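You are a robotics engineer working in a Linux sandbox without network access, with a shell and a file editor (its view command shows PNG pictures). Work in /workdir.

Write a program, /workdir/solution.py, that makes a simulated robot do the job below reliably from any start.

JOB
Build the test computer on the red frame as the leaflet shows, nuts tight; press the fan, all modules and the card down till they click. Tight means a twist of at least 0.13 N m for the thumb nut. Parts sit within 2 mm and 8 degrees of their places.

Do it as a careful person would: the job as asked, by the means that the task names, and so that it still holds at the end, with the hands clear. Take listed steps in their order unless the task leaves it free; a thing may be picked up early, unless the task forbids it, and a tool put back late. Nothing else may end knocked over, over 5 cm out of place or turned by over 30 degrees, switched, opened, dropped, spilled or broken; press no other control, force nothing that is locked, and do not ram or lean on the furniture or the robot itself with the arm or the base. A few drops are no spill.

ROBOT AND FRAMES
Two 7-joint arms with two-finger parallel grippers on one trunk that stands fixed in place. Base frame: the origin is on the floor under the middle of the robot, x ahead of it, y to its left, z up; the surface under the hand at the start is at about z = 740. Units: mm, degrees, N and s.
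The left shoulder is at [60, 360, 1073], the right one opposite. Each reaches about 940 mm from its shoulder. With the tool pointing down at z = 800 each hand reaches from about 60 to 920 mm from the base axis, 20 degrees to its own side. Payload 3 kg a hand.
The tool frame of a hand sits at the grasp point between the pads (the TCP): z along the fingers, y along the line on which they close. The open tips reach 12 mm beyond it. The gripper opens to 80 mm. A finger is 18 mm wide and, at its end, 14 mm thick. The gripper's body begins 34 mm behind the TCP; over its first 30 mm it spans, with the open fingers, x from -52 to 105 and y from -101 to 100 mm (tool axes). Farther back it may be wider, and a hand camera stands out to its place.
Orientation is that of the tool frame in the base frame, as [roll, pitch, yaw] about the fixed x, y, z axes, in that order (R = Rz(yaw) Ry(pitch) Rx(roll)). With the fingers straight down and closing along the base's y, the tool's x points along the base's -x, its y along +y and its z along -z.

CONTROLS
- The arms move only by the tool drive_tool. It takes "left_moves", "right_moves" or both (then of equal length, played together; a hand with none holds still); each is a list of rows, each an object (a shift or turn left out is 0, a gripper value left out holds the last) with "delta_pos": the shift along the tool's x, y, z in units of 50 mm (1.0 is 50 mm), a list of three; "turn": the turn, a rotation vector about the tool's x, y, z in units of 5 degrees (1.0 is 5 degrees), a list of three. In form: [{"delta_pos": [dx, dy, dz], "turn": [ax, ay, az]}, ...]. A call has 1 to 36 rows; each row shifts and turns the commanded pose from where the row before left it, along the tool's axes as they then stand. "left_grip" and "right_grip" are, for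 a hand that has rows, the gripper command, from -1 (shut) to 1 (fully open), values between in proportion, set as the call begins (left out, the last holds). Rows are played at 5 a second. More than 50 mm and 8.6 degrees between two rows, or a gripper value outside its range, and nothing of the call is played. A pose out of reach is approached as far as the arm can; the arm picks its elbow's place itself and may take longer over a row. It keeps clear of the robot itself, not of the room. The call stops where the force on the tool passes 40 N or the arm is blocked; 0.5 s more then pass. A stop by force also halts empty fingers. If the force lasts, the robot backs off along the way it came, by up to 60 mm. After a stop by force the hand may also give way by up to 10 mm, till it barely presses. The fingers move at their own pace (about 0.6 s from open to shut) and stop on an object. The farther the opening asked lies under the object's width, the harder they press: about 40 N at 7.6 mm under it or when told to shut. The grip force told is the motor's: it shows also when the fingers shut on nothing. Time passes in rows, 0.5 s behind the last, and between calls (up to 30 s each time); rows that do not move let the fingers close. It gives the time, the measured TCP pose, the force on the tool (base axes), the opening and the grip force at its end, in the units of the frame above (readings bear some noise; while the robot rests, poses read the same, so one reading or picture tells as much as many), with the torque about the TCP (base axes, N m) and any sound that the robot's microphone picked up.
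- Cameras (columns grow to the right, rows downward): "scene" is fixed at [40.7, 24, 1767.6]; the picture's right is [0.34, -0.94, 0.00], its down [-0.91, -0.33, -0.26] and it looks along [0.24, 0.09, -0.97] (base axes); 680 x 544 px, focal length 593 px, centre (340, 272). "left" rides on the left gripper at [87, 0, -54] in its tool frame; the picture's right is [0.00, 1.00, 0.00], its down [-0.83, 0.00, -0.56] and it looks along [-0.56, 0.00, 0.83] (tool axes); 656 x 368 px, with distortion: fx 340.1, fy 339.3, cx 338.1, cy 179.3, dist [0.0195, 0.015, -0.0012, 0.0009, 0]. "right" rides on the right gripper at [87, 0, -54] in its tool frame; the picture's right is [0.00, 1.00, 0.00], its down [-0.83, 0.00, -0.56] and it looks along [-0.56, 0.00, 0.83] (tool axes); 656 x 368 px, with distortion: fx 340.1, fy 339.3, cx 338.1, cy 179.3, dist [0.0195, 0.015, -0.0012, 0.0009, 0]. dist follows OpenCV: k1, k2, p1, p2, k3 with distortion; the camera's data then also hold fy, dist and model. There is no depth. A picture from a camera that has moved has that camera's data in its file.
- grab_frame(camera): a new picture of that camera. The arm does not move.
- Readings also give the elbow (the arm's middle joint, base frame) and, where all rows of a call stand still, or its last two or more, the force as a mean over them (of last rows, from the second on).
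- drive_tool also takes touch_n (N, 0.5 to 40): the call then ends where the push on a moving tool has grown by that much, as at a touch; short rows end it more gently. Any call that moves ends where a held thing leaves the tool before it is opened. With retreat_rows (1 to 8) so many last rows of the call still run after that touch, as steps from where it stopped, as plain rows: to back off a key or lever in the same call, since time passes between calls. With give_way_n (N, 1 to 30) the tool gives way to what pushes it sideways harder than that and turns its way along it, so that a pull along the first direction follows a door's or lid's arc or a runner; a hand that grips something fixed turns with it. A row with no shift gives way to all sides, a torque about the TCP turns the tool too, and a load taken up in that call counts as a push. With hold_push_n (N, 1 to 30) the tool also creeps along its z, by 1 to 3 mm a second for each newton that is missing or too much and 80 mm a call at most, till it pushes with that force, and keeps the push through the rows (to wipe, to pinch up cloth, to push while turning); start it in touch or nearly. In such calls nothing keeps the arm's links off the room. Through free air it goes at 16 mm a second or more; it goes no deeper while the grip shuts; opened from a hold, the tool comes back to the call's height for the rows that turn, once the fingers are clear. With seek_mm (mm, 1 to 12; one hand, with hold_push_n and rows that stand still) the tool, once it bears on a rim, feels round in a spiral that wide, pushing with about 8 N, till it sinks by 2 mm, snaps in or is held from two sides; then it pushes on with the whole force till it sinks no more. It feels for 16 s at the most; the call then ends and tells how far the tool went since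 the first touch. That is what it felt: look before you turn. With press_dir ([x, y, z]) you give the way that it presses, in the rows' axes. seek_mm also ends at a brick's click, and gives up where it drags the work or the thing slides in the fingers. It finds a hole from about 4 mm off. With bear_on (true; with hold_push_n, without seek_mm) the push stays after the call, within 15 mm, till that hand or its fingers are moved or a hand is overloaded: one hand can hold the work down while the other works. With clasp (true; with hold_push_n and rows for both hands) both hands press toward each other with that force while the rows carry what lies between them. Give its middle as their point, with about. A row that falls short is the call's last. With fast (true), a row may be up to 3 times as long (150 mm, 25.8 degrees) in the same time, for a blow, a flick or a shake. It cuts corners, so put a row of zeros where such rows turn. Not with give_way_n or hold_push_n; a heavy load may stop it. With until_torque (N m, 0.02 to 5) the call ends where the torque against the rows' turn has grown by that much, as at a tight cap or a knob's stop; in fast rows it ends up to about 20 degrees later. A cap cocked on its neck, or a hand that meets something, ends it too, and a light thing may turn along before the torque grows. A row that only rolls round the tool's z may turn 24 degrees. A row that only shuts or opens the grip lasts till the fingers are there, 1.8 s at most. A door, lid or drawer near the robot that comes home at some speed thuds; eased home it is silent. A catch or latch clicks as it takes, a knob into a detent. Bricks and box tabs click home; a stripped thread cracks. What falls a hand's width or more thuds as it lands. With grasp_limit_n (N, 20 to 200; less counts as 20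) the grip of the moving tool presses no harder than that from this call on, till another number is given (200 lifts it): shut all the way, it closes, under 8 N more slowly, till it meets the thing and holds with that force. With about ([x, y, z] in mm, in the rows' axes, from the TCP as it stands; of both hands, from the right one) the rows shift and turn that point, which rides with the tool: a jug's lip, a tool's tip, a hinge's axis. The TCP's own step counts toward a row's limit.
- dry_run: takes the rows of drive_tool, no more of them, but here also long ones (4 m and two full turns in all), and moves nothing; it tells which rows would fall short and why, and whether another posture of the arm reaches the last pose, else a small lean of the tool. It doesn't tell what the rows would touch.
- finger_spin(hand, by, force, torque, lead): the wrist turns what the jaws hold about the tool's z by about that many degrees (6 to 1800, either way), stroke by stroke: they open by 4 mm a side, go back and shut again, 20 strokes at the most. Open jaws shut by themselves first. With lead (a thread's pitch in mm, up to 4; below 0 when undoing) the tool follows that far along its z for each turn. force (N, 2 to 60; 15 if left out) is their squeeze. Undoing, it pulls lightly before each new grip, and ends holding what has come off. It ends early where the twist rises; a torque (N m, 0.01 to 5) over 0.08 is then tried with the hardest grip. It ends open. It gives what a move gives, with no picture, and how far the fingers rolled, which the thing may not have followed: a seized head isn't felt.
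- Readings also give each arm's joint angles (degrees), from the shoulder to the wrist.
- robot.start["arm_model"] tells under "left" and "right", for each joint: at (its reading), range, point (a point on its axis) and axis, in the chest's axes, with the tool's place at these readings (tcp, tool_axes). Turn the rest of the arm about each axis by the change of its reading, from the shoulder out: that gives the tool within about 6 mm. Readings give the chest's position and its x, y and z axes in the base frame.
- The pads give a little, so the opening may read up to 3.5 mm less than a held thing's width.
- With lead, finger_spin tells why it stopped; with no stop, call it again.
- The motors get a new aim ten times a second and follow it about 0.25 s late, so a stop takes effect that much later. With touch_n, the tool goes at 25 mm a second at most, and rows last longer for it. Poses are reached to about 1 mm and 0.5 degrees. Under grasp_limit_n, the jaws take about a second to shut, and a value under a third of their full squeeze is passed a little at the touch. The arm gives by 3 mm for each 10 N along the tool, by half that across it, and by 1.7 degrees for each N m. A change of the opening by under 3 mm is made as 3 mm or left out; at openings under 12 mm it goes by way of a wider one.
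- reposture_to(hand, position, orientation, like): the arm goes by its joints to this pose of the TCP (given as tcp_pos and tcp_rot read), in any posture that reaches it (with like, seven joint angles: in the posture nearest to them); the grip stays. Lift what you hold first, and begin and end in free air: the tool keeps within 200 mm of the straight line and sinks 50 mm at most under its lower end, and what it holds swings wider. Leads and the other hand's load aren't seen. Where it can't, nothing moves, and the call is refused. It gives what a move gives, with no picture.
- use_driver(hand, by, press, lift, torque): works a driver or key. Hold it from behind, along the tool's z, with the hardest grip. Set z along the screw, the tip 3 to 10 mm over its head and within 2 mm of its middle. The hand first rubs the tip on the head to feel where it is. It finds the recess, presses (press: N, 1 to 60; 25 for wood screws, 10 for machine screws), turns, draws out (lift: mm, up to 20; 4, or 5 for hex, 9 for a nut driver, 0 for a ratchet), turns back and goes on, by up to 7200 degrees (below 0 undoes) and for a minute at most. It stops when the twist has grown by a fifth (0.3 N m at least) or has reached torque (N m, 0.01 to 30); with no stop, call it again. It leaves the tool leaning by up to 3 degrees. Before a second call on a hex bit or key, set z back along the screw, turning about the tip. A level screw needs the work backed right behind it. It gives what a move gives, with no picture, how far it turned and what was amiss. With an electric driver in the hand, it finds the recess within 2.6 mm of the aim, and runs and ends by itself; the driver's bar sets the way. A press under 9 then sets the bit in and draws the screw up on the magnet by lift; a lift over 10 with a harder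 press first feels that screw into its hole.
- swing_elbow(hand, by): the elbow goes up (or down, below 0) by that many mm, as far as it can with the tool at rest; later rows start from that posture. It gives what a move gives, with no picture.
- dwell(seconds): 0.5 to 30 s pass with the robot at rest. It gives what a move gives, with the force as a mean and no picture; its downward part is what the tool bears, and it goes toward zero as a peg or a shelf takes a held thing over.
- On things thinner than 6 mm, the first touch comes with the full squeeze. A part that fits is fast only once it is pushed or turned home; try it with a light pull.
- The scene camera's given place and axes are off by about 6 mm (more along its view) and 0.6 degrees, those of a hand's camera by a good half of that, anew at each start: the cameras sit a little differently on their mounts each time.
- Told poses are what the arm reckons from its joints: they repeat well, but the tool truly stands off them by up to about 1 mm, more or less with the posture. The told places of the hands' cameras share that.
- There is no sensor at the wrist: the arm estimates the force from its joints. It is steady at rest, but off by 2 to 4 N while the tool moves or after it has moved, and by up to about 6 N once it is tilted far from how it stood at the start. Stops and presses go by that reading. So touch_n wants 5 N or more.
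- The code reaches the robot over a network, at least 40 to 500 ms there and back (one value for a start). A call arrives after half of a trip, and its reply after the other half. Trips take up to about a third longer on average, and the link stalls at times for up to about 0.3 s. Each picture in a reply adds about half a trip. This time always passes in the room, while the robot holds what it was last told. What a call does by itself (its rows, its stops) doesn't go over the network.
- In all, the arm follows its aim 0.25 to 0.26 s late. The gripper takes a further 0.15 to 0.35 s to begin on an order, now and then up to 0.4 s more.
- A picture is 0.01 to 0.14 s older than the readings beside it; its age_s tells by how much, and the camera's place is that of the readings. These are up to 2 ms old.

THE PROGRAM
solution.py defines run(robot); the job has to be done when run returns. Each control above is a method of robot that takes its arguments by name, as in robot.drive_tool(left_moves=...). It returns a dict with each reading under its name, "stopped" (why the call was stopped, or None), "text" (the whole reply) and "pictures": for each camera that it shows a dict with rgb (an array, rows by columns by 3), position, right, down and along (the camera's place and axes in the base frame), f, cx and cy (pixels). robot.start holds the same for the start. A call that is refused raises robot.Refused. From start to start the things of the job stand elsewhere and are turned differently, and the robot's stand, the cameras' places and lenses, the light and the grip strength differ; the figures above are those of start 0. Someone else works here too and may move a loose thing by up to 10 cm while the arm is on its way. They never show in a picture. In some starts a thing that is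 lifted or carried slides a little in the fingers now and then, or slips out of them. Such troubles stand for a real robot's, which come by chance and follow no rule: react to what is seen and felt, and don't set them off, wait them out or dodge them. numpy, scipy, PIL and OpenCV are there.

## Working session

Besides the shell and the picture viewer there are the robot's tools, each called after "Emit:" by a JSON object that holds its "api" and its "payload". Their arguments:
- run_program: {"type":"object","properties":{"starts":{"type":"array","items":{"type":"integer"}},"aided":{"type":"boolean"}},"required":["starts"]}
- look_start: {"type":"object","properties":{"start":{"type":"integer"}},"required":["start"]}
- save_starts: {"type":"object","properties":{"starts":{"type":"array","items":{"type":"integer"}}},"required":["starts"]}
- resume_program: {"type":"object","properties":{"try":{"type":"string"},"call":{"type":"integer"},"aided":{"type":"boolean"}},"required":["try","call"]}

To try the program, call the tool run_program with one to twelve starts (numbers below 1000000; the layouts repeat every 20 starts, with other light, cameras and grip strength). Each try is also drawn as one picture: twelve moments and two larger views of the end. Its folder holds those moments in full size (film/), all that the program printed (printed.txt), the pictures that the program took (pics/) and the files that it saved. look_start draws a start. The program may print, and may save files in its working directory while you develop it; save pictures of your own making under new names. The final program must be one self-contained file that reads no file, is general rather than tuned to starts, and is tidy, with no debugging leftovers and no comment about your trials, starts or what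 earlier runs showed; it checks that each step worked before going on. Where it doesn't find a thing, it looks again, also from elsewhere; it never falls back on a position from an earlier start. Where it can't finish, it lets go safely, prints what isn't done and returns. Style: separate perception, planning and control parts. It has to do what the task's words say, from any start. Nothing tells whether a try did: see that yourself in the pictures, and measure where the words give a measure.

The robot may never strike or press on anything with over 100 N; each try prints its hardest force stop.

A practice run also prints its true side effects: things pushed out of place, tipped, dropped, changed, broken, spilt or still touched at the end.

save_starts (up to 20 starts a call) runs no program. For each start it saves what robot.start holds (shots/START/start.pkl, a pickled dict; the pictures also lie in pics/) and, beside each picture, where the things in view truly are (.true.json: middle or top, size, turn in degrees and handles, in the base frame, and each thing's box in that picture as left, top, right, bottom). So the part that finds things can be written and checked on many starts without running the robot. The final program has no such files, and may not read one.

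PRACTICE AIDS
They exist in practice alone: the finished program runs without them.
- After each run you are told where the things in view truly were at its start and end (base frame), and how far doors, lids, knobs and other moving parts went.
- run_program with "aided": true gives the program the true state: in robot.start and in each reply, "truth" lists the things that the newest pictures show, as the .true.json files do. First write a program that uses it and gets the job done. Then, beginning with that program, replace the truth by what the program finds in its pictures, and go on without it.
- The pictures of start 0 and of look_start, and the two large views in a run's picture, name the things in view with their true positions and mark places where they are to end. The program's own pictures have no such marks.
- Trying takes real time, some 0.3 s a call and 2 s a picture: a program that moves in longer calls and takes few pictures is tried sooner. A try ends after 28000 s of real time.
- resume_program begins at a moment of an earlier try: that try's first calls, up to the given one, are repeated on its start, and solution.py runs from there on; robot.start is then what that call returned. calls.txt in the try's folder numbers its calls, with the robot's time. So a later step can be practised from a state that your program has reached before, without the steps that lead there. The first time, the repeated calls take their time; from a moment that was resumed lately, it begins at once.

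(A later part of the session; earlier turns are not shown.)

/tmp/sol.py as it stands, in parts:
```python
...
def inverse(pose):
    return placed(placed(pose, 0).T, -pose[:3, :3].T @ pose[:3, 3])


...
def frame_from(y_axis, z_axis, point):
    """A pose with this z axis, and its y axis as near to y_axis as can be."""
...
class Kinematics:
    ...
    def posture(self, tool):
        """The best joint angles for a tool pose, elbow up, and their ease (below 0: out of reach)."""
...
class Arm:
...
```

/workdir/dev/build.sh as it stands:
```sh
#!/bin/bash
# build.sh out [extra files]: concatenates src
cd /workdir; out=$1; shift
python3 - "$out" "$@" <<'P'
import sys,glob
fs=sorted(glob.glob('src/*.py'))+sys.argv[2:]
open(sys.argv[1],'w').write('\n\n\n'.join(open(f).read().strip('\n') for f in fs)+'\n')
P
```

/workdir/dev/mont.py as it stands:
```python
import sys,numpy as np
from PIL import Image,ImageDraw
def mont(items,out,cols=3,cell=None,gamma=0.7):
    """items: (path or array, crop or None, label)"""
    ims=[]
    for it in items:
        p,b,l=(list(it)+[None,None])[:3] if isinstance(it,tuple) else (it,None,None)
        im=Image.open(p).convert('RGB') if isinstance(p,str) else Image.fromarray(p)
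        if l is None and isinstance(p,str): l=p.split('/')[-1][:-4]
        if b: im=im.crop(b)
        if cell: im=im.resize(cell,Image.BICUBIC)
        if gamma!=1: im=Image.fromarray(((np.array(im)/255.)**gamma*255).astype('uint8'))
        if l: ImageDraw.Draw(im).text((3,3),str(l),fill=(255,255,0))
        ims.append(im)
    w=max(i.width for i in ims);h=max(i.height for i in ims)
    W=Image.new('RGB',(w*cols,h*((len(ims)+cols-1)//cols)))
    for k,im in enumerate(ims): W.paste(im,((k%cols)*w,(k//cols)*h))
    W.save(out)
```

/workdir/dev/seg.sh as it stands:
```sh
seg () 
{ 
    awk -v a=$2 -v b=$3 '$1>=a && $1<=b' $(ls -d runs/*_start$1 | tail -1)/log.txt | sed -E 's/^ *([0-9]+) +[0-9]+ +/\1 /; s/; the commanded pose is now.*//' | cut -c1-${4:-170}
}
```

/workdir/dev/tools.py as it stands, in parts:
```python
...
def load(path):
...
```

Emit:
{"api": "run_program", "payload": {"starts": [225,208,210,212,213,214,215,216,217,218,219,229], "aided": true}}

```text
start 225: the program ran to its end; ended at 1905 s after 625 calls; force stops 0; side effects: none; picture: runs/044_start225/film.png
truly, at the start (base frame, mm): nylon spacer middle [399.0, 122.0, 754.0], turned -44.0 degrees; nylon spacer middle [338.0, 243.0, 754.0], turned 6.0 degrees; nylon spacer middle [353.0, 191.0, 754.0], turned -54.0 degrees; nylon spacer middle [339.0, -88.0, 754.0], turned 141.0 degrees; blue main board middle [483.0, 388.0, 772.0], turned -14.0 degrees; processor middle [391.0, 410.0, 758.0], turned -85.0 degrees; alloy heat sink middle [324.0, 81.0, 762.0], turned 28.0 degrees; test drive middle [566.0, -182.0, 783.0], turned -90.0 degrees; clock cell middle [516.0, -225.0, 758.0], turned 0.0 degrees; thumb nut middle [352.0, -212.0, 755.0], turned 94.0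 degrees; thumb nut middle [398.0, -26.0, 755.0], turned 109.0 degrees; thumb nut middle [486.0, -161.0, 755.0], turned 164.0 degrees; thumb nut middle [323.0, -245.0, 749.0], turned -94.0 degrees; cooler fan middle [406.0, -214.0, 755.0], turned 97.0 degrees; green memory module middle [561.0, -80.0, 764.0], turned 0.0 degrees; green memory module middle [561.0, -126.0, 764.0], turned 0.0 degrees
truly, at the end (base frame, mm): nylon spacer middle [562.0, 232.0, 764.0], turned -37.0 degrees; nylon spacer middle [408.0, 212.0, 764.0], turned 18.0 degrees; blue main board middle [495.0, 144.0, 785.0], turned -82.0 degrees; processor middle [482.0, 239.0, 770.0], turned -155.0 degrees; alloy heat sink middle [324.0, 81.0, 762.0], turned 28.0 degrees; test drive middle [566.0, -182.0, 783.0], turned -90.0 degrees; clock cell middle [516.0, -225.0, 758.0], turned 0.0 degrees; thumb nut middle [408.0, 211.0, 779.0], turned 89.0 degrees; thumb nut middle [562.0, 232.0, 779.0], turned 132.0 degrees; thumb nut middle [583.0, 78.0, 779.0], turned 163.0 degrees; green memory module middle [561.0, -80.0, 764.0], turned 0.0 degrees; green memory module middle [561.0, -126.0, 764.0], turned 0.0 degrees; network card middle [659.0, -140.0, 748.0], turned -113.0 degrees; yellow duster middle [535.0, -464.0, 762.0], its own corners [[588.0, -408.0, 741.0], [633.0, -494.0, 743.0], [503.0, -432.0, 792.0], [483.0, -389.0, 741.0]], 20% lying open
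Stopped: no processor is in sight and within reach. Not put in: processor, clock cell, heat sink, fan, memory module, memory module, drive, card, power module.

start 208: the program ran to its end; ended at 1632 s after 833 calls; force stops 2, the hardest at 40 N; side effects: none; picture: runs/044_start208/film.png
truly, at the start (base frame, mm): nylon spacer middle [280.0, 4.0, 746.0], turned -22.0 degrees; nylon spacer middle [361.0, -29.0, 754.0], turned 167.0 degrees; nylon spacer middle [395.0, 209.0, 754.0], turned -156.0 degrees; nylon spacer middle [287.0, 247.0, 754.0], turned 68.0 degrees; blue main board middle [513.0, 275.0, 770.0], turned 176.0 degrees; processor middle [341.0, 310.0, 757.0], turned -85.0 degrees; alloy heat sink middle [346.0, 222.0, 763.0], turned -93.0 degrees; test drive middle [516.0, -282.0, 783.0], turned -90.0 degrees; clock cell middle [466.0, -325.0, 758.0], turned 0.0 degrees; thumb nut middle [354.0, 21.0, 755.0], turned -157.0 degrees; thumb nut middle [273.0, 67.0, 749.0], turned 94.0 degrees; thumb nut middle [289.0, -348.0, 755.0], turned -16.0 degrees; thumb nut middle [465.0, -371.0, 749.0], turned 7.0 degrees; cooler fan middle [371.0, -316.0, 755.0], turned -86.0 degrees; green memory module middle [511.0, -180.0, 764.0], turned 0.0 degrees; green memory module middle [511.0, -226.0, 764.0], turned 0.0 degrees
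truly, at the end (base frame, mm): nylon spacer middle [553.0, -50.0, 764.0], turned 160.0 degrees; blue main board middle [476.0, 29.0, 785.0], turned -90.0 degrees; alloy heat sink middle [470.0, 39.0, 794.0], turned -90.0 degrees; test drive middle [475.0, -101.0, 793.0], turned -90.0 degrees; clock cell middle [432.0, 52.0, 782.0], turned -90.0 degrees; thumb nut middle [553.0, 106.0, 779.0], turned -144.0 degrees; thumb nut middle [397.0, -49.0, 779.0], turned -99.0 degrees; thumb nut middle [553.0, -50.0, 779.0], turned -34.0 degrees; thumb nut middle [397.0, 107.0, 779.0], turned -38.0 degrees; cooler fan middle [470.0, 39.0, 810.0], turned -90.0 degrees; green memory module middle [520.0, 29.0, 789.0], turned -90.0 degrees; green memory module middle [540.0, 29.0, 789.0], turned -90.0 degrees; network card middle [404.0, 44.0, 799.0], turned -90.0 degrees; yellow duster middle [485.0, -564.0, 761.0], its own corners [[539.0, -507.0, 741.0], [583.0, -593.0, 743.0], [454.0, -532.0, 790.0], [433.0, -489.0, 741.0]], 20% lying open; bottle cap middle [661.0, -555.0, 755.0], turned -90.0 degrees; tube cap middle [661.0, -628.0, 747.0], turned -90.0 degrees

start 210: the program ran to its end; ended at 1571 s after 804 calls; force stops 0; side effects: none; picture: runs/044_start210/film.png
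truly, at the start (base frame, mm): nylon spacer middle [360.0, -84.0, 754.0], turned 140.0 degrees; nylon spacer middle [274.0, -83.0, 746.0], turned 43.0 degrees; nylon spacer middle [298.0, -21.0, 754.0], turned -115.0 degrees; nylon spacer middle [270.0, 111.0, 746.0], turned 19.0 degrees; blue main board middle [498.0, 304.0, 770.0], turned 93.0 degrees; processor middle [341.0, 310.0, 757.0], turned -85.0 degrees; alloy heat sink middle [346.0, 222.0, 763.0], turned -93.0 degrees; test drive middle [516.0, -282.0, 783.0], turned -90.0 degrees; clock cell middle [466.0, -325.0, 758.0], turned 0.0 degrees; thumb nut middle [274.0, -135.0, 747.0], turned 92.0 degrees; thumb nut middle [291.0, 257.0, 755.0], turned 77.0 degrees; thumb nut middle [368.0, -215.0, 755.0], turned -74.0 degrees; thumb nut middle [328.0, 93.0, 755.0], turned 59.0 degrees; cooler fan middle [337.0, -365.0, 753.0], turned -15.0 degrees; green memory module middle [511.0, -180.0, 764.0], turned 0.0 degrees; green memory module middle [511.0, -226.0, 764.0], turned 0.0 degrees
truly, at the end (base frame, mm): nylon spacer middle [555.0, 106.0, 764.0], turned -172.0 degrees; nylon spacer middle [399.0, 105.0, 764.0], turned 33.0 degrees; blue main board middle [477.0, 28.0, 785.0], turned -90.0 degrees; alloy heat sink middle [471.0, 38.0, 794.0], turned -89.0 degrees; test drive middle [478.0, -103.0, 793.0], turned -90.0 degrees; clock cell middle [433.0, 51.0, 782.0], turned -89.0 degrees; thumb nut middle [399.0, -51.0, 779.0], turned 67.0 degrees; thumb nut middle [399.0, 105.0, 779.0], turned 54.0 degrees; thumb nut middle [555.0, -50.0, 779.0], turned -108.0 degrees; thumb nut middle [555.0, 106.0, 779.0], turned 40.0 degrees; cooler fan middle [471.0, 38.0, 810.0], turned 1.0 degrees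; green memory module middle [521.0, 28.0, 789.0], turned -90.0 degrees; green memory module middle [541.0, 28.0, 788.0], turned -89.0 degrees; power module middle [435.0, -25.0, 793.0], turned -89.0 degrees; network card middle [405.0, 42.0, 799.0], turned -89.0 degrees; yellow duster middle [485.0, -564.0, 762.0], its own corners [[538.0, -508.0, 741.0], [583.0, -594.0, 743.0], [453.0, -532.0, 792.0], [433.0, -489.0, 741.0]], 20% lying open

start 212: the program ran to its end; ended at 1470 s after 736 calls; force stops 1, the hardest at 40 N; side effects: none; picture: runs/044_start212/film.png
truly, at the start (base frame, mm): nylon spacer middle [303.0, -155.0, 754.0], turned -7.0 degrees; nylon spacer middle [542.0, 28.0, 754.0], turned 2.0 degrees; nylon spacer middle [222.0, 173.0, 746.0], turned 175.0 degrees; nylon spacer middle [434.0, 96.0, 754.0], turned 31.0 degrees; blue main board middle [487.0, 246.0, 770.0], turned 2.0 degrees; processor middle [291.0, 260.0, 757.0], turned -85.0 degrees; alloy heat sink middle [310.0, 188.0, 763.0], turned -7.0 degrees; test drive middle [466.0, -332.0, 783.0], turned -90.0 degrees; clock cell middle [416.0, -375.0, 758.0], turned 0.0 degrees; thumb nut middle [288.0, -189.0, 755.0], turned -163.0 degrees; thumb nut middle [366.0, -290.0, 755.0], turned -178.0 degrees; thumb nut middle [305.0, 86.0, 755.0], turned 148.0 degrees; thumb nut middle [340.0, -202.0, 755.0], turned 116.0 degrees; cooler fan middle [349.0, -349.0, 755.0], turned 169.0 degrees; green memory module middle [461.0, -230.0, 764.0], turned 0.0 degrees; green memory module middle [461.0, -276.0, 764.0], turned 0.0 degrees
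truly, at the end (base frame, mm): nylon spacer middle [346.0, -101.0, 764.0], turned 170.0 degrees; nylon spacer middle [503.0, -101.0, 764.0], turned 27.0 degrees; blue main board middle [424.0, -23.0, 785.0], turned -90.0 degrees; alloy heat sink middle [418.0, -14.0, 794.0], turned -90.0 degrees; test drive middle [425.0, -153.0, 793.0], turned -90.0 degrees; clock cell middle [380.0, 0.0, 782.0], turned -90.0 degrees; thumb nut middle [346.0, 55.0, 779.0], turned 176.0 degrees; thumb nut middle [346.0, -101.0, 779.0], turned -169.0 degrees; thumb nut middle [502.0, -101.0, 779.0], turned 130.0 degrees; cooler fan middle [418.0, -14.0, 810.0], turned -180.0 degrees; green memory module middle [468.0, -23.0, 789.0], turned -90.0 degrees; green memory module middle [488.0, -23.0, 789.0], turned -90.0 degrees; power module middle [383.0, -75.0, 793.0], turned -90.0 degrees; network card middle [352.0, -9.0, 799.0], turned -90.0 degrees; yellow duster middle [435.0, -614.0, 762.0], its own corners [[488.0, -558.0, 741.0], [533.0, -644.0, 743.0], [403.0, -582.0, 792.0], [383.0, -539.0, 741.0]], 20% lying open; lens brush middle [611.0, -535.0, 783.0], turned -90.0 degrees

start 213: the program ran to its end; ended at 1270 s after 691 calls; force stops 0; side effects: none; picture: runs/044_start213/film.png
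truly, at the start (base frame, mm): nylon spacer middle [299.0, -31.0, 754.0], turned -9.0 degrees; nylon spacer middle [544.0, 193.0, 754.0], turned -14.0 degrees; nylon spacer middle [361.0, 21.0, 754.0], turned 122.0 degrees; nylon spacer middle [394.0, 96.0, 754.0], turned -96.0 degrees; blue main board middle [453.0, 340.0, 763.0], turned 84.0 degrees; processor middle [341.0, 260.0, 757.0], turned -85.0 degrees; alloy heat sink middle [306.0, 191.0, 763.0], turned 14.0 degrees; test drive middle [516.0, -332.0, 783.0], turned -90.0 degrees; clock cell middle [466.0, -375.0, 758.0], turned 0.0 degrees; thumb nut middle [291.0, 253.0, 755.0], turned 53.0 degrees; thumb nut middle [293.0, -92.0, 755.0], turned -136.0 degrees; thumb nut middle [421.0, -229.0, 755.0], turned -174.0 degrees; thumb nut middle [339.0, 93.0, 755.0], turned 129.0 degrees; cooler fan middle [404.0, -387.0, 755.0], turned -86.0 degrees; green memory module middle [511.0, -230.0, 764.0], turned 0.0 degrees; green memory module middle [511.0, -276.0, 764.0], turned 0.0 degrees
truly, at the end (base frame, mm): nylon spacer middle [398.0, -102.0, 764.0], turned 4.0 degrees; blue main board middle [475.0, -24.0, 785.0], turned -90.0 degrees; alloy heat sink middle [469.0, -15.0, 794.0], turned 90.0 degrees; test drive middle [476.0, -154.0, 793.0], turned -90.0 degrees; clock cell middle [431.0, 0.0, 782.0], turned -90.0 degrees; thumb nut middle [397.0, -103.0, 779.0], turned 24.0 degrees; thumb nut middle [397.0, 53.0, 779.0], turned -152.0 degrees; thumb nut middle [553.0, -102.0, 779.0], turned 114.0 degrees; thumb nut middle [553.0, 54.0, 779.0], turned 174.0 degrees; cooler fan middle [469.0, -15.0, 810.0], turned -90.0 degrees; green memory module middle [519.0, -24.0, 789.0], turned -90.0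 degrees; green memory module middle [539.0, -24.0, 788.0], turned -89.0 degrees; network card middle [403.0, -10.0, 799.0], turned -90.0 degrees; yellow duster middle [485.0, -614.0, 762.0], its own corners [[538.0, -558.0, 741.0], [583.0, -644.0, 743.0], [453.0, -582.0, 792.0], [433.0, -539.0, 741.0]], 20% lying open; bottle cap middle [661.0, -605.0, 755.0], turned -90.0 degrees; battery lid middle [656.0, 730.0, 762.0], turned -90.0 degrees

start 214: the program ran to its end; ended at 1755 s after 918 calls; force stops 2, the hardest at 40 N; side effects: none; picture: runs/044_start214/film.png
truly, at the start (base frame, mm): nylon spacer middle [354.0, 19.0, 754.0], turned -148.0 degrees; nylon spacer middle [611.0, 75.0, 746.0], turned -175.0 degrees; nylon spacer middle [357.0, -136.0, 754.0], turned -179.0 degrees; nylon spacer middle [350.0, 86.0, 754.0], turned -84.0 degrees; blue main board middle [515.0, 339.0, 770.0], turned 2.0 degrees; processor middle [341.0, 410.0, 757.0], turned -85.0 degrees; alloy heat sink middle [346.0, 322.0, 763.0], turned -93.0 degrees; test drive middle [516.0, -182.0, 783.0], turned -90.0 degrees; clock cell middle [466.0, -225.0, 758.0], turned 0.0 degrees; thumb nut middle [273.0, 37.0, 749.0], turned 92.0 degrees; thumb nut middle [271.0, 179.0, 749.0], turned 94.0 degrees; thumb nut middle [272.0, -262.0, 747.0], turned 81.0 degrees; thumb nut middle [331.0, 224.0, 755.0], turned -83.0 degrees; cooler fan middle [371.0, -216.0, 755.0], turned -86.0 degrees; green memory module middle [511.0, -80.0, 764.0], turned 0.0 degrees; green memory module middle [511.0, -126.0, 764.0], turned 0.0 degrees
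truly, at the end (base frame, mm): nylon spacer middle [539.0, 53.0, 764.0], turned -152.0 degrees; nylon spacer middle [383.0, 49.0, 764.0], turned -174.0 degrees; blue main board middle [460.0, 129.0, 785.0], turned -89.0 degrees; alloy heat sink middle [454.0, 139.0, 794.0], turned -89.0 degrees; test drive middle [463.0, -1.0, 793.0], turned -89.0 degrees; clock cell middle [416.0, 151.0, 782.0], turned -89.0 degrees; thumb nut middle [380.0, 205.0, 779.0], turned 72.0 degrees; thumb nut middle [384.0, 49.0, 779.0], turned -110.0 degrees; thumb nut middle [540.0, 53.0, 779.0], turned 26.0 degrees; cooler fan middle [454.0, 139.0, 810.0], turned -89.0 degrees; green memory module middle [504.0, 130.0, 789.0], turned -89.0 degrees; green memory module middle [524.0, 130.0, 789.0], turned -88.0 degrees; power module middle [420.0, 76.0, 793.0], turned -88.0 degrees; network card middle [388.0, 142.0, 799.0], turned -88.0 degrees; yellow duster middle [485.0, -464.0, 762.0], its own corners [[538.0, -408.0, 741.0], [583.0, -494.0, 743.0], [453.0, -432.0, 792.0], [433.0, -389.0, 741.0]], 20% lying open; tube cap middle [661.0, -528.0, 747.0], turned -90.0 degrees

start 215: the program ran to its end; ended at 772 s after 399 calls; force stops 0; side effects: none; picture: runs/044_start215/film.png
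truly, at the start (base frame, mm): nylon spacer middle [251.0, 31.0, 754.0], turned -163.0 degrees; nylon spacer middle [573.0, 131.0, 746.0], turned 30.0 degrees; nylon spacer middle [311.0, 101.0, 754.0], turned -114.0 degrees; nylon spacer middle [242.0, 392.0, 754.0], turned 137.0 degrees; blue main board middle [501.0, 437.0, 769.0], turned -170.0 degrees; processor middle [291.0, 410.0, 757.0], turned -85.0 degrees; alloy heat sink middle [281.0, 305.0, 763.0], turned -102.0 degrees; test drive middle [466.0, -182.0, 783.0], turned -90.0 degrees; clock cell middle [416.0, -225.0, 758.0], turned 0.0 degrees; thumb nut middle [217.0, -171.0, 747.0], turned 105.0 degrees; thumb nut middle [392.0, -156.0, 755.0], turned -88.0 degrees; thumb nut middle [222.0, -240.0, 747.0], turned -111.0 degrees; thumb nut middle [245.0, -70.0, 755.0], turned 146.0 degrees; cooler fan middle [333.0, -214.0, 755.0], turned 61.0 degrees; green memory module middle [461.0, -80.0, 764.0], turned 0.0 degrees; green memory module middle [461.0, -126.0, 764.0], turned 0.0 degrees
truly, at the end (base frame, mm): nylon spacer middle [504.0, 49.0, 764.0], turned -177.0 degrees; nylon spacer middle [573.0, 131.0, 746.0], turned 30.0 degrees; nylon spacer middle [504.0, 206.0, 764.0], turned -112.0 degrees; nylon spacer middle [348.0, 205.0, 764.0], turned -12.0 degrees; blue main board middle [501.0, 437.0, 769.0], turned -170.0 degrees; processor middle [291.0, 410.0, 757.0], turned -85.0 degrees; alloy heat sink middle [281.0, 305.0, 763.0], turned -102.0 degrees; test drive middle [466.0, -182.0, 783.0], turned -90.0 degrees; clock cell middle [416.0, -225.0, 758.0], turned 0.0 degrees; thumb nut middle [217.0, -171.0, 747.0], turned 105.0 degrees; thumb nut middle [392.0, -156.0, 755.0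], turned -88.0 degrees; thumb nut middle [222.0, -240.0, 747.0], turned -111.0 degrees; thumb nut middle [245.0, -70.0, 755.0], turned 146.0 degrees; cooler fan middle [333.0, -214.0, 755.0], turned 61.0 degrees; green memory module middle [461.0, -80.0, 764.0], turned 0.0 degrees; green memory module middle [461.0, -126.0, 764.0], turned 0.0 degrees
Stopped: the spacer could not be brought to its seat. Not put in: spacer, board, thumb nut, thumb nut, thumb nut, thumb nut, processor, clock cell, heat sink, fan, memory module, memory module, drive, card, power module.

start 216: the program ran to its end; ended at 2155 s after 1004 calls; force stops 0; side effects: none; picture: runs/044_start216/film.png
truly, at the start (base frame, mm): nylon spacer middle [521.0, 289.0, 754.0], turned 115.0 degrees; nylon spacer middle [226.0, 272.0, 746.0], turned 18.0 degrees; nylon spacer middle [325.0, -50.0, 754.0], turned -125.0 degrees; nylon spacer middle [504.0, 256.0, 754.0], turned 105.0 degrees; blue main board middle [485.0, 402.0, 770.0], turned -4.0 degrees; processor middle [291.0, 410.0, 757.0], turned -85.0 degrees; alloy heat sink middle [296.0, 322.0, 763.0], turned -93.0 degrees; test drive middle [466.0, -182.0, 783.0], turned -90.0 degrees; clock cell middle [416.0, -225.0, 758.0], turned 0.0 degrees; thumb nut middle [223.0, 222.0, 749.0], turned 81.0 degrees; thumb nut middle [221.0, 153.0, 747.0], turned 174.0 degrees; thumb nut middle [286.0, 169.0, 755.0], turned 118.0 degrees; thumb nut middle [215.0, -173.0, 749.0], turned 107.0 degrees; cooler fan middle [337.0, -248.0, 755.0], turned 113.0 degrees; green memory module middle [461.0, -80.0, 764.0], turned 0.0 degrees; green memory module middle [461.0, -126.0, 764.0], turned 0.0 degrees
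truly, at the end (base frame, mm): nylon spacer middle [347.0, 205.0, 764.0], turned 101.0 degrees; nylon spacer middle [348.0, 49.0, 764.0], turned -54.0 degrees; nylon spacer middle [503.0, 205.0, 764.0], turned 121.0 degrees; blue main board middle [425.0, 127.0, 785.0], turned -90.0 degrees; alloy heat sink middle [419.0, 137.0, 794.0], turned -90.0 degrees; test drive middle [426.0, -3.0, 793.0], turned -90.0 degrees; clock cell middle [381.0, 151.0, 782.0], turned -90.0 degrees; thumb nut middle [347.0, 205.0, 779.0], turned -96.0 degrees; thumb nut middle [503.0, 206.0, 779.0], turned 130.0 degrees; thumb nut middle [347.0, 49.0, 779.0], turned -95.0 degrees; cooler fan middle [419.0, 137.0, 810.0], turned 90.0 degrees; green memory module middle [469.0, 128.0, 789.0], turned -90.0 degrees; green memory module middle [489.0, 128.0, 789.0], turned -90.0 degrees; power module middle [383.0, 75.0, 793.0], turned -89.0 degrees; network card middle [353.0, 141.0, 799.0], turned -89.0 degrees; yellow duster middle [435.0, -464.0, 762.0], its own corners [[488.0, -408.0, 741.0], [533.0, -494.0, 743.0], [403.0, -432.0, 792.0], [383.0, -389.0, 741.0]], 20% lying open

start 217: the program ran to its end; ended at 2013 s after 891 calls; force stops 0; side effects: none; picture: runs/044_start217/film.png
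truly, at the start (base frame, mm): nylon spacer middle [355.0, 412.0, 746.0], turned 43.0 degrees; nylon spacer middle [336.0, 230.0, 754.0], turned 112.0 degrees; nylon spacer middle [327.0, -215.0, 754.0], turned 41.0 degrees; nylon spacer middle [542.0, 11.0, 754.0], turned 146.0 degrees; blue main board middle [449.0, 302.0, 770.0], turned -90.0 degrees; processor middle [291.0, 360.0, 757.0], turned -85.0 degrees; alloy heat sink middle [264.0, 260.0, 763.0], turned -81.0 degrees; test drive middle [466.0, -232.0, 783.0], turned -90.0 degrees; clock cell middle [416.0, -275.0, 758.0], turned 0.0 degrees; thumb nut middle [223.0, -9.0, 747.0], turned -118.0 degrees; thumb nut middle [320.0, -126.0, 755.0], turned -23.0 degrees; thumb nut middle [560.0, -156.0, 747.0], turned 178.0 degrees; thumb nut middle [263.0, 84.0, 755.0], turned -151.0 degrees; cooler fan middle [275.0, -316.0, 753.0], turned 144.0 degrees; green memory module middle [461.0, -130.0, 764.0], turned 0.0 degrees; green memory module middle [461.0, -176.0, 764.0], turned 0.0 degrees
truly, at the end (base frame, mm): nylon spacer middle [346.0, 153.0, 764.0], turned 28.0 degrees; nylon spacer middle [503.0, 153.0, 764.0], turned 150.0 degrees; blue main board middle [424.0, 75.0, 785.0], turned -90.0 degrees; processor middle [419.0, 85.0, 776.0], turned -90.0 degrees; alloy heat sink middle [418.0, 90.0, 800.0], turned -90.0 degrees; test drive middle [425.0, -55.0, 793.0], turned -90.0 degrees; clock cell middle [380.0, 99.0, 782.0], turned -89.0 degrees; thumb nut middle [346.0, 153.0, 779.0], turned -125.0 degrees; thumb nut middle [347.0, -3.0, 779.0], turned -49.0 degrees; thumb nut middle [503.0, -3.0, 779.0], turned 153.0 degrees; thumb nut middle [502.0, 153.0, 779.0], turned -136.0 degrees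; cooler fan middle [418.0, 87.0, 815.0], turned -180.0 degrees; green memory module middle [468.0, 75.0, 789.0], turned -90.0 degrees; green memory module middle [488.0, 75.0, 789.0], turned -90.0 degrees; power module middle [382.0, 23.0, 793.0], turned -90.0 degrees; network card middle [352.0, 90.0, 799.0], turned -90.0 degrees

start 218: the program ran to its end; ended at 1694 s after 855 calls; force stops 0; side effects: none; picture: runs/044_start218/film.png
truly, at the start (base frame, mm): nylon spacer middle [420.0, 109.0, 754.0], turned -70.0 degrees; nylon spacer middle [485.0, 250.0, 754.0], turned -156.0 degrees; nylon spacer middle [552.0, 262.0, 754.0], turned 166.0 degrees; nylon spacer middle [374.0, 3.0, 746.0], turned 167.0 degrees; blue main board middle [606.0, 418.0, 772.0], turned 98.0 degrees; processor middle [441.0, 410.0, 757.0], turned -85.0 degrees; alloy heat sink middle [396.0, 332.0, 763.0], turned -162.0 degrees; test drive middle [616.0, -182.0, 783.0], turned -90.0 degrees; clock cell middle [566.0, -225.0, 758.0], turned 0.0 degrees; thumb nut middle [439.0, -80.0, 755.0], turned -131.0 degrees; thumb nut middle [494.0, -51.0, 755.0], turned -67.0 degrees; thumb nut middle [405.0, -208.0, 755.0], turned -98.0 degrees; thumb nut middle [371.0, -52.0, 747.0], turned -131.0 degrees; cooler fan middle [469.0, -240.0, 755.0], turned 26.0 degrees; green memory module middle [611.0, -80.0, 764.0], turned 0.0 degrees; green memory module middle [611.0, -126.0, 764.0], turned 0.0 degrees
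truly, at the end (base frame, mm): nylon spacer middle [494.0, 204.0, 764.0], turned -161.0 degrees; nylon spacer middle [650.0, 206.0, 764.0], turned 159.0 degrees; blue main board middle [573.0, 127.0, 785.0], turned -89.0 degrees; alloy heat sink middle [567.0, 137.0, 794.0], turned -89.0 degrees; test drive middle [574.0, -2.0, 793.0], turned -89.0 degrees; clock cell middle [529.0, 151.0, 781.0], turned -89.0 degrees; thumb nut middle [652.0, 50.0, 779.0], turned -125.0 degrees; thumb nut middle [650.0, 206.0, 779.0], turned -67.0 degrees; thumb nut middle [496.0, 48.0, 779.0], turned 69.0 degrees; thumb nut middle [494.0, 204.0, 779.0], turned -138.0 degrees; cooler fan middle [567.0, 137.0, 810.0], turned 1.0 degrees; green memory module middle [617.0, 128.0, 789.0], turned -89.0 degrees; green memory module middle [637.0, 128.0, 789.0], turned -89.0 degrees; power module middle [532.0, 75.0, 793.0], turned -90.0 degrees; network card middle [501.0, 142.0, 799.0], turned -90.0 degrees; yellow duster middle [585.0, -464.0, 762.0], its own corners [[638.0, -409.0, 741.0], [683.0, -494.0, 743.0], [553.0, -432.0, 792.0], [533.0, -389.0, 741.0]], 20% lying open

start 219: the program ran to its end; ended at 886 s after 494 calls; force stops 1, the hardest at 40 N; side effects: rig cell is still touched; picture: runs/044_start219/film.png
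truly, at the start (base frame, mm): nylon spacer middle [337.0, -48.0, 754.0], turned -41.0 degrees; nylon spacer middle [397.0, 311.0, 746.0], turned -15.0 degrees; nylon spacer middle [275.0, -21.0, 746.0], turned -126.0 degrees; nylon spacer middle [409.0, -224.0, 754.0], turned 170.0 degrees; blue main board middle [499.0, 202.0, 770.0], turned -90.0 degrees; processor middle [341.0, 260.0, 757.0], turned -85.0 degrees; alloy heat sink middle [317.0, 183.0, 763.0], turned 148.0 degrees; test drive middle [516.0, -332.0, 783.0], turned -90.0 degrees; clock cell middle [466.0, -375.0, 758.0], turned 0.0 degrees; thumb nut middle [271.0, 53.0, 747.0], turned -8.0 degrees; thumb nut middle [321.0, 82.0, 755.0], turned -123.0 degrees; thumb nut middle [317.0, -10.0, 755.0], turned 86.0 degrees; thumb nut middle [353.0, -13.0, 755.0], turned -6.0 degrees; cooler fan middle [375.0, -408.0, 754.0], turned 174.0 degrees; green memory module middle [511.0, -230.0, 764.0], turned 0.0 degrees; green memory module middle [511.0, -276.0, 764.0], turned 0.0 degrees
truly, at the end (base frame, mm): nylon spacer middle [549.0, 58.0, 764.0], turned -31.0 degrees; nylon spacer middle [393.0, 54.0, 764.0], turned -31.0 degrees; blue main board middle [472.0, -22.0, 785.0], turned -88.0 degrees; processor middle [466.0, -12.0, 776.0], turned -88.0 degrees; alloy heat sink middle [317.0, 183.0, 763.0], turned 148.0 degrees; test drive middle [516.0, -332.0, 783.0], turned -90.0 degrees; clock cell middle [467.0, -375.0, 878.0], turned -1.0 degrees; thumb nut middle [396.0, -102.0, 779.0], turned -47.0 degrees; thumb nut middle [393.0, 54.0, 779.0], turned -134.0 degrees; thumb nut middle [552.0, -98.0, 779.0], turned 41.0 degrees; thumb nut middle [549.0, 58.0, 779.0], turned 16.0 degrees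; cooler fan middle [375.0, -408.0, 754.0], turned 174.0 degrees; green memory module middle [511.0, -230.0, 764.0], turned 0.0 degrees; green memory module middle [511.0, -276.0, 764.0], turned 0.0 degrees; power module middle [323.0, -288.0, 768.0], turned -90.0 degrees; network card middle [286.0, -416.0, 746.0], turned 137.0 degrees
Stopped: the right arm found no way. Not put in: clock cell, heat sink, fan, memory module, memory module, drive, card, power module.
The right hand is not clear: the right arm found no way.

start 229: the program ran to its end; ended at 1094 s after 511 calls; force stops 1, the hardest at 40 N; side effects: rig cell is still touched; picture: runs/044_start229/film.png
truly, at the start (base frame, mm): nylon spacer middle [488.0, 124.0, 754.0], turned 25.0 degrees; nylon spacer middle [503.0, 179.0, 754.0], turned -178.0 degrees; nylon spacer middle [421.0, -20.0, 746.0], turned 38.0 degrees; nylon spacer middle [428.0, 66.0, 746.0], turned 126.0 degrees; blue main board middle [705.0, 448.0, 765.0], turned 94.0 degrees; processor middle [491.0, 410.0, 757.0], turned -85.0 degrees; alloy heat sink middle [565.0, 411.0, 763.0], turned -104.0 degrees; test drive middle [666.0, -182.0, 783.0], turned -90.0 degrees; clock cell middle [616.0, -225.0, 758.0], turned 0.0 degrees; thumb nut middle [421.0, 174.0, 749.0], turned -134.0 degrees; thumb nut middle [535.0, 255.0, 755.0], turned -24.0 degrees; thumb nut middle [493.0, 252.0, 755.0], turned 62.0 degrees; thumb nut middle [505.0, -241.0, 755.0], turned -83.0 degrees; cooler fan middle [429.0, -250.0, 754.0], turned -13.0 degrees; green memory module middle [661.0, -80.0, 764.0], turned 0.0 degrees; green memory module middle [661.0, -126.0, 764.0], turned 0.0 degrees
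truly, at the end (base frame, mm): nylon spacer middle [703.0, 50.0, 764.0], turned 34.0 degrees; nylon spacer middle [547.0, 45.0, 764.0], turned -5.0 degrees; blue main board middle [623.0, 125.0, 785.0], turned -88.0 degrees; processor middle [617.0, 135.0, 776.0], turned -88.0 degrees; alloy heat sink middle [565.0, 411.0, 763.0], turned -104.0 degrees; test drive middle [666.0, -182.0, 783.0], turned -90.0 degrees; clock cell middle [616.0, -224.0, 878.0], turned 1.0 degrees; thumb nut middle [547.0, 45.0, 779.0], turned -173.0 degrees; thumb nut middle [698.0, 205.0, 779.0], turned 26.0 degrees; thumb nut middle [542.0, 201.0, 779.0], turned -99.0 degrees; cooler fan middle [429.0, -250.0, 754.0], turned -13.0 degrees; green memory module middle [661.0, -80.0, 764.0], turned 0.0 degrees; green memory module middle [661.0, -126.0, 764.0], turned 0.0 degrees; power module middle [473.0, -138.0, 768.0], turned -90.0 degrees; network card middle [535.0, -79.0, 766.0], turned 86.0 degrees; yellow duster middle [635.0, -465.0, 762.0], its own corners [[688.0, -409.0, 741.0], [733.0, -494.0, 743.0], [603.0, -432.0, 792.0], [583.0, -389.0, 741.0]], 20% lying open
Stopped: the right arm found no way. Not put in: clock cell, heat sink, fan, memory module, memory module, drive, card, power module.
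The right hand is not clear: the right arm found no way.
```

```bash
cd /workdir; for k in 208 210 212 213 214 216 217 218; do dev/ov 044_start$k | grep -v '^\[' | sed -E 's/\[[0-9]+ .*//' | cut -c1-120; done; . dev/seg.sh; echo; seg 219 425 460 200 | head -30
```

```text
#### 044_start208

   833 1632  END real 3197
#### 044_start210

    76  146   TROUBLE Lost the spacer is no longer in the hand
   192  317   TROUBLE Lost the board is no longer in the hand++
   804 1571  END real 2839
#### 044_start212

   325  807   TROUBLE Trouble the left hand was stopped on its way+
   353  883   REFUSED reposture_to it found no way there; nothing moved+++
   692 1413   REFUSED reposture_to it found no way there; nothing moved+++
   736 1470  END real 2996
#### 044_start213

   691 1270  END real 2412
#### 044_start214

   145  247   TROUBLE Lost the board is no longer in the hand
   167  292   ! drive_tool ['heard: thud', 'stopped in row 4 (left hand): the held thing left the tool; the commanded po
   167  292   TROUBLE Lost the board is no longer in the hand
   308  651   TROUBLE Lost the thumb nut is no longer in the hand
   816 1602   TROUBLE Lost the card does not sit in its seat
   831 1627   TROUBLE Astray the computer is not where it was
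   918 1755  END real 3365
#### 044_start216

   311  716   REFUSED reposture_to it found no way there; nothing moved
   395  929   REFUSED reposture_to it found no way there; nothing moved
   551 1332   TROUBLE Lost the heat sink is not where it was seen
  1004 2155  END real 4310
#### 044_start217

   891 2013  END real 3961
#### 044_start218

   295  728   TROUBLE Lost the thumb nut is not where it was seen
   855 1694  END real 3212

425 REFUSED reposture_to it found no way there; nothing moved
426 REFUSED reposture_to it found no way there; nothing moved
427 REFUSED reposture_to it found no way there; nothing moved
428 REFUSED reposture_to it found no way there; nothing moved
429 REFUSED reposture_to it found no way there; nothing moved
430 REFUSED reposture_to it found no way there; nothing moved
431 REFUSED reposture_to it found no way there; nothing moved
432 REFUSED reposture_to it found no way there; nothing moved
432 TROUBLE Trouble the right arm found no way
433 held 0.48 [ 0. -0. -0. -0.  0. -0.] [-3.9 -0.1 27. ] ends True
433 EXAMINE firm True
434 REFUSED reposture_to it found no way there; nothing moved
435 REFUSED reposture_to it found no way there; nothing moved
436 REFUSED reposture_to it found no way there; nothing moved
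437 REFUSED reposture_to it found no way there; nothing moved
438 REFUSED reposture_to it found no way there; nothing moved
439 REFUSED reposture_to it found no way there; nothing moved
440 REFUSED reposture_to it found no way there; nothing moved
441 REFUSED reposture_to it found no way there; nothing moved
441 TROUBLE Trouble the right arm found no way
442 held 0.47 [ 0. -0. -0. -0. -0. -0.] [-3.9 -0.1 26.9] ends True
442 EXAMINE firm True
443 REFUSED reposture_to it found no way there; nothing moved
444 REFUSED reposture_to it found no way there; nothing moved
445 REFUSED reposture_to it found no way there; nothing moved
446 REFUSED reposture_to it found no way there; nothing moved
447 REFUSED reposture_to it found no way there; nothing moved
448 REFUSED reposture_to it found no way there; nothing moved
449 REFUSED reposture_to it found no way there; nothing moved
450 REFUSED reposture_to it found no way there; nothing moved
```

```bash
cd /workdir; . dev/seg.sh; for k in 219 229; do n=$(grep "=== step 10" runs/044_start$k/log.txt | awk '{print $1}'); seg $k $n $((n+24)) 200 | head -18; echo; done; cat src/50_kinematics.py
```

```text
350 base board 0.70 [-1.4 -0.  -0.2  0.3] total [-4.3 -0.7 -0.2  1.4]
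350 sits True 0.74 [ 0.3 -0.8 -0.3] t3.7 TRUE[0.4 1.2 0.2] t0 y-88.0
350 === step 10 clock cell real 1509
350 take cell [ 466.1 -375.6  757.3] t0 right cost 7.7 lean 22 open 16  
355 reloc cell 0.68 [ 0.1  0.2  0.8  0.3  0.3 -0.5] t0 TRUE[-0.2  0.4 -0. ] t1 y0.0
357 reloc cell 0.66 [-0.3 -0.2  0.3 -0.3  0.  -0.2] t0 TRUE[ 0.1  0.6 -0.4] t1 y0.0
359 closed gap 2.0 [ 0.5  0.1 -0.1] F [ 0.3 -1.1  0.5]
362 REFUSED reposture_to it found no way there; nothing moved
363 REFUSED reposture_to it found no way there; nothing moved
364 REFUSED reposture_to it found no way there; nothing moved
365 REFUSED reposture_to it found no way there; nothing moved
366 REFUSED reposture_to it found no way there; nothing moved
367 REFUSED reposture_to it found no way there; nothing moved
368 REFUSED reposture_to it found no way there; nothing moved
369 REFUSED reposture_to it found no way there; nothing moved
369 TROUBLE Trouble the right arm found no way
370 held 0.44 [ 0.  -0.1 -0.1 -0.   0.1 -0. ] [-4.2 -0.1 27.2] ends True
371 REFUSED reposture_to it found no way there; nothing moved

367 base board 0.66 [-1.2 -0.1  0.2  0.3] total [-3.7 -2.5  0.2  1.6]
367 sits True 0.76 [ 0.3  1.1 -0.6] t3.4 TRUE[ 1.1 -0.1 -0. ] t0 y-88.0
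367 === step 10 clock cell real 1819
367 take cell [ 616.2 -225.4  755.9] t0 right cost 7.0 lean 30 open 16  
372 reloc cell 0.74 [-0.7  0.6  2.1  0.2  0.6 -0.2] t0 TRUE[ 0.4 -0.1 -0. ] t3 y0.0
374 reloc cell 0.67 [ 0.2 -0.5  0.4 -0.4 -0.1  0.5] t0 TRUE[ 0.2  0.3 -0.4] t3 y0.0
376 closed gap 1.9 [ 0.4 -0.3  0.1] F [ 0.4 -3.3 -1.6]
379 REFUSED reposture_to it found no way there; nothing moved
380 REFUSED reposture_to it found no way there; nothing moved
381 REFUSED reposture_to it found no way there; nothing moved
382 REFUSED reposture_to it found no way there; nothing moved
383 REFUSED reposture_to it found no way there; nothing moved
384 REFUSED reposture_to it found no way there; nothing moved
385 REFUSED reposture_to it found no way there; nothing moved
386 REFUSED reposture_to it found no way there; nothing moved
386 TROUBLE Trouble the right arm found no way
387 held 0.26 [-0.1 -0.1  0.  -0.   0.  -0. ] [-11.   -0.1  26.1] ends True
388 REFUSED reposture_to it found no way there; nothing moved

# ----------------------------------------------------------------------------
# Planning, first part: what the arms can reach
# ----------------------------------------------------------------------------

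def spins(axis, angles):
    """Rotation matrices about one axis, for an array of angles in radians."""
    cross = np.cross(np.eye(3), axis)
    angles = np.asarray(angles, float)[..., None, None]
    return np.eye(3) + np.sin(angles) * cross + (1 - np.cos(angles)) * (cross @ cross)


def spun(matrices, vectors):
    return np.einsum("...ij,...j->...i", matrices, vectors)


def undone(matrices):
    return np.swapaxes(matrices, -1, -2)


def angle_about(axis, a, b):
    return np.arctan2(np.cross(a, b) @ axis, (a * b).sum(-1) - (a @ axis) * (b @ axis))


def two_spins(first, second, a, b, branch):
    """The angles about two axes that bring a to b, and whether there are any."""
    a, b = np.broadcast_arrays(a, b)
    dot, normal = first @ second, np.cross(first, second)
    p = (dot * (a @ second) - b @ first) / (dot * dot - 1)
    q = (dot * (b @ first) - a @ second) / (dot * dot - 1)
    rest = ((a * a).sum(-1) - p * p - q * q - 2 * p * q * dot) / (normal @ normal)
    between = np.outer(p, first) + np.outer(q, second) + np.outer(branch * np.sqrt(np.maximum(rest, 0)), normal)
    return angle_about(first, between, b), angle_about(second, a, between), rest > 0


class Kinematics:
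    """A seven-joint arm whose first three axes meet in the shoulder."""

    def __init__(self, model, chest):
        self.rest = np.array(model["at"], float)
        self.low, self.high = np.array(model["range"], float).T
        self.low[3] = max(self.low[3], 35)  # a nearly straight elbow is hard to bend again
        self.points, self.axes = apply(chest, model["point"]), unit(model["axis"]) @ chest[:3, :3].T
        self.tool = chest @ frame_from(*model["tool_axes"][1:], model["tcp"])
        self.shoulder = self.points[0]
        self.sense = np.sign(self.axes[6] @ self.tool[:3, 2])  # how the last joint goes with a roll of the tool

    def joints(self, angles):
        """A point on each joint's axis, for rows of joint angles."""
        angles = np.radians(angles - self.rest)
        rotation, offset, points = np.eye(3), np.zeros(angles.shape[:-1] + (3,)), []
        for i in range(7):
            points.append(spun(rotation, self.points[i]) + offset)
            rotation = rotation @ spins(self.axes[i], angles[..., i])
            offset = points[-1] - spun(rotation, self.points[i])
        return np.stack(points, -2)

    def tool_at(self, angles):
        tool = self.tool
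        for point, axis, angle in list(zip(self.points, self.axes, angles - self.rest))[::-1]:
            tool = shift(*point) @ turn(axis, angle) @ shift(*-point) @ tool
        return tool

    def solutions(self, tool):
        """Rows of joint angles that give this tool pose, one for every few degrees of the last joint."""
        axes, shoulder, elbow, wrist = self.axes, self.shoulder, self.points[3], self.points[4]
        last = np.radians(np.arange(self.low[6], self.high[6], 2.0) - self.rest[6])
        motion = tool @ inverse(self.tool)
        hand = motion[:3, :3] @ spins(axes[6], -last)
        goal = apply(motion, self.points[6]) + spun(hand, wrist - self.points[6])
        fore, upper = (v - axes[3] * (axes[3] @ v) for v in (wrist - elbow, shoulder - elbow))
        span = ((goal - shoulder) ** 2).sum(1) - (axes[3] @ (wrist - shoulder)) ** 2
        cosine = (fore @ fore + upper @ upper - span) / (2 * np.linalg.norm(fore) * np.linalg.norm(upper))
        near = np.abs(cosine) < 1
        last, hand, goal = last[near], hand[near], goal[near]
        bend = angle_about(axes[3], fore, upper) - np.arccos(cosine[near])
        a = spun(undone(hand), shoulder - goal)
        b = spun(spins(axes[3], -bend), shoulder - elbow) + elbow - wrist
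        rows = []
        for wrist_branch in (1, -1):
            fifth, sixth, exists = two_spins(axes[4], axes[5], a, b, wrist_branch)
            arm = hand @ undone(spins(axes[3], bend) @ spins(axes[4], fifth) @ spins(axes[5], sixth))
            for shoulder_branch in (1, -1):
                first, second, _ = two_spins(axes[0], axes[1], axes[2], spun(arm, axes[2]), shoulder_branch)
                left_over = undone(spins(axes[0], first) @ spins(axes[1], second)) @ arm
                third = angle_about(axes[2], axes[1], spun(left_over, axes[1]))
                rows.append(np.c_[first, second, third, bend, fifth, sixth, last][exists])
        middle = (self.low + self.high) / 2
        return wrapped(np.degrees(np.concatenate(rows)) + self.rest - middle) + middle

    def posture(self, tool):
        """The best joint angles for a tool pose, elbow up, and their ease (below 0: out of reach)."""
        angles = self.solutions(tool)
        margin = np.minimum(angles - self.low, self.high - angles).min(1)
        usable = (margin > 1) & (np.abs(angles[:, 4]) < 100) & (np.abs(angles[:, 2]) < 70)
        usable &= self.joints(angles)[:, 3, 2] > self.shoulder[2]
        if not usable.any():
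            return None, -1.0
        ease = np.where(usable, np.minimum(margin, 10) + 0.1 * (70 - np.abs(angles[:, 2])), -1)
        return angles[ease.argmax()], float(ease.max())
```

```bash
cd /workdir; cat dev/tools.py | head -40; grep -v REFUSED runs/044_start219/log.txt | awk '$1>=369' | cut -c1-170 | grep -v "found no way" | head -24; ls runs/044_start219/pics | tail -4
```

```text
import sys,os,subprocess,glob,pickle,json,time
sys.path.insert(0,'/workdir/dev')
subprocess.run(['/workdir/dev/build.sh','/tmp/sol.py']);sys.path.insert(0,'/tmp')
from sol import *
import sol
from geo import load_pic
from mont import mont
np.set_printoptions(precision=2,suppress=True,linewidth=170)
def draw(shot,bodies,others=(),zoom=3,pad=15,reach=2,box_=None):
    T=[Trace(shot,b,list(others)+list(bodies)+shot.riders) for b in bodies]
    px=np.concatenate([shot.project(apply(t.body.pose,t.local)) for t in T]) if T else np.zeros((0,2))
    if box_ is None:
        if len(px): lo=np.maximum(px.min(0)-pad,0).astype(int);hi=np.minimum(px.max(0)+pad,shot.size).astype(int)
        else: lo,hi=np.zeros(2,int),shot.size
    else: lo,hi=np.array(box_[:2]),np.array(box_[2:])
    if isinstance(zoom,tuple): zoom=min(zoom[0]/(hi-lo)[0],zoom[1]/(hi-lo)[1])
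    im=(np.clip(shot.raw*shot.lens.balance,0,1)**0.75*255).astype('uint8')[lo[1]:hi[1],lo[0]:hi[0]]
    im=cv2.resize(im,None,fx=zoom,fy=zoom,interpolation=cv2.INTER_CUBIC)
    for t in T:
        if not len(t.local): continue
        t.search(reach);e=t.errors()[0];p=(shot.project(apply(t.body.pose,t.local))-lo+0.5)*zoom-0.5
        for q,ee,w,wo in zip(p,e,t.weight,t.worth):
            good=abs(ee)<1 and w>0.3*wo
            cv2.circle(im,(int(round(q[0])),int(round(q[1]))),1,(0,255,0) if good else (255,0,255),-1 if wo>0.5 else 1)
    return im
def ba_shots(pk,keys=None):
    C=pickle.load(open(pk,'rb'));out={};L=Lens()
    for k,c in C.items():
        out[k]=Shot(dict(rgb=c.rgb,position=c.p,down=c.R[1],along=c.R[2],f=c.K[0,0],fy=c.K[1,1],cx=c.K[0,2],cy=c.K[1,2],dist=c.dist),L)
        out[k].riders=[Body(Shape(box((-200,200),(23.5,60),(90,91),'hole',False)),out[k].pose)]
    return out
def refine(body,shots,others=(),rounds=3,reach=3,names=None,sig=1.0):
    """fits every face of every solid; prints the results"""
    S=body.shape;n=len(S.low);lo0,hi0=S.low.copy(),S.high.copy()
    for it in range(rounds):
        T=[Trace(s,body,list(others)+s.riders) for s in shots];[t.search(reach if it<rounds-1 else 2) for t in T]
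        A=[];E=[];W=[]
        for t in T:
            if not len(t.local): continue
            e,g,P=t.errors();g=g@body.pose[:3,:3];i=t.source[:,0].astype(int);f=t.source[:,1:4]
 370  869   held 0.44 [ 0.  -0.1 -0.1 -0.   0.1 -0. ] [-4.2 -0.1 27.2] ends True
 379  869   held 0.44 [ 0.1 -0.  -0.  -0.   0.  -0. ] [-4.1 -0.1 27.2] ends True
 388  869   held 0.40 [ 0.1 -0.  -0.  -0.  -0.  -0. ] [-4.1 -0.1 27.1] ends True
 397  869   held 0.46 [ 0. -0. -0. -0.  0. -0.] [-4.1 -0.1 27.1] ends True
 406  869   held 0.42 [ 0.1 -0.  -0.  -0.   0.  -0. ] [-4.  -0.1 27.1] ends True
 406  869   EXAMINE firm True
 415  869   held 0.43 [ 0.  0. -0.  0.  0.  0.] [-4.  -0.1 27. ] ends True
 415  869   EXAMINE firm True
 424  869   held 0.44 [ 0.1  0.  -0.   0.  -0.   0. ] [-3.9 -0.1 27. ] ends True
 424  869   EXAMINE firm True
 433  869   held 0.48 [ 0. -0. -0. -0.  0. -0.] [-3.9 -0.1 27. ] ends True
 433  869   EXAMINE firm True
 442  869   held 0.47 [ 0. -0. -0. -0. -0. -0.] [-3.9 -0.1 26.9] ends True
 442  869   EXAMINE firm True
 451  869   held 0.46 [ 0.   0.1 -0.   0.  -0.   0. ] [-3.8 -0.  26.9] ends True
 451  869   EXAMINE firm True
 460  869   held 0.42 [ 0.  0. -0. -0. -0.  0.] [-3.8 -0.  26.9] ends True
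 460  869   EXAMINE firm True
 469  869   held 0.44 [ 0.  0. -0. -0.  0.  0.] [-3.7 -0.  26.9] ends True
 469  869   EXAMINE firm True
 478  869   held 0.47 [-0. -0.  0. -0. -0. -0.] [-3.7 -0.  26.9] ends True
 478  869   EXAMINE firm True
 494  869  END real 1592
515_right.json
515_right.png
524_right.json
524_right.png
```

```bash
cd /workdir; ls runs/044_start219/pics | tail -30 | tr '\n' ' '; sed -n '383,396p' runs/044_start219/calls.txt; cat > /tmp/t.py <<'P'
from tools import *
for k,n in ((219,'524'),(229,None)):
    st=pickle.load(open(f'/workdir/runs/044_start{k}/start.pkl','rb'))
    a=Arm(None,'right',dict(st))
    f=sorted(glob.glob(f'/workdir/runs/044_start{k}/pics/*_right.json'))[-1];d=json.load(open(f))
    cam=frame_from(d['down'],d['along'],d['position']);tool=cam@inverse(a.mount)
    print(k,tool[:3,3],Rotation.from_matrix(tool[:3,:3]).as_euler('xyz',degrees=True),'z',tool[:3,2],'x',tool[:3,0],a.kinematics.posture(tool),a.kinematics.low,a.kinematics.high)
P
dev/py /tmp/t.py
```

```text
401_right.json 401_right.png 403_right.json 403_right.png 416_right.json 416_right.png 425_right.json 425_right.png 434_right.json 434_right.png 443_right.json 443_right.png 452_right.json 452_right.png 461_right.json 461_right.png 470_right.json 470_right.png 479_right.json 479_right.png 488_right.json 488_right.png 497_right.json 497_right.png 506_right.json 506_right.png 515_right.json 515_right.png 524_right.json 524_right.png 219 [ 460.6  -375.24  895.47] [-179.87  -22.24   -0.66] z [ 0.38 -0.   -0.93] x [ 0.93 -0.01  0.38] (array([   7.33,   -5.85,   -3.24,  167.83,   25.36,   -4.61, -201.  ]), 12.847642009895566) [-164.  -99. -164.   35. -164.  -33. -209.] [164.  99. 164. 174. 164. 179. 119.]
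229 [ 611.92 -224.15  897.02] [-179.62  -29.63   -0.22] z [ 0.49  0.   -0.87] x [ 0.87 -0.    0.49] (array([   7.63,   16.06,   -1.  ,  133.39,  -68.9 ,    2.97, -105.  ]), 16.89962143735187) [-164.  -99. -164.   35. -164.  -33. -209.] [164.  99. 164. 174. 164. 179. 119.]
```

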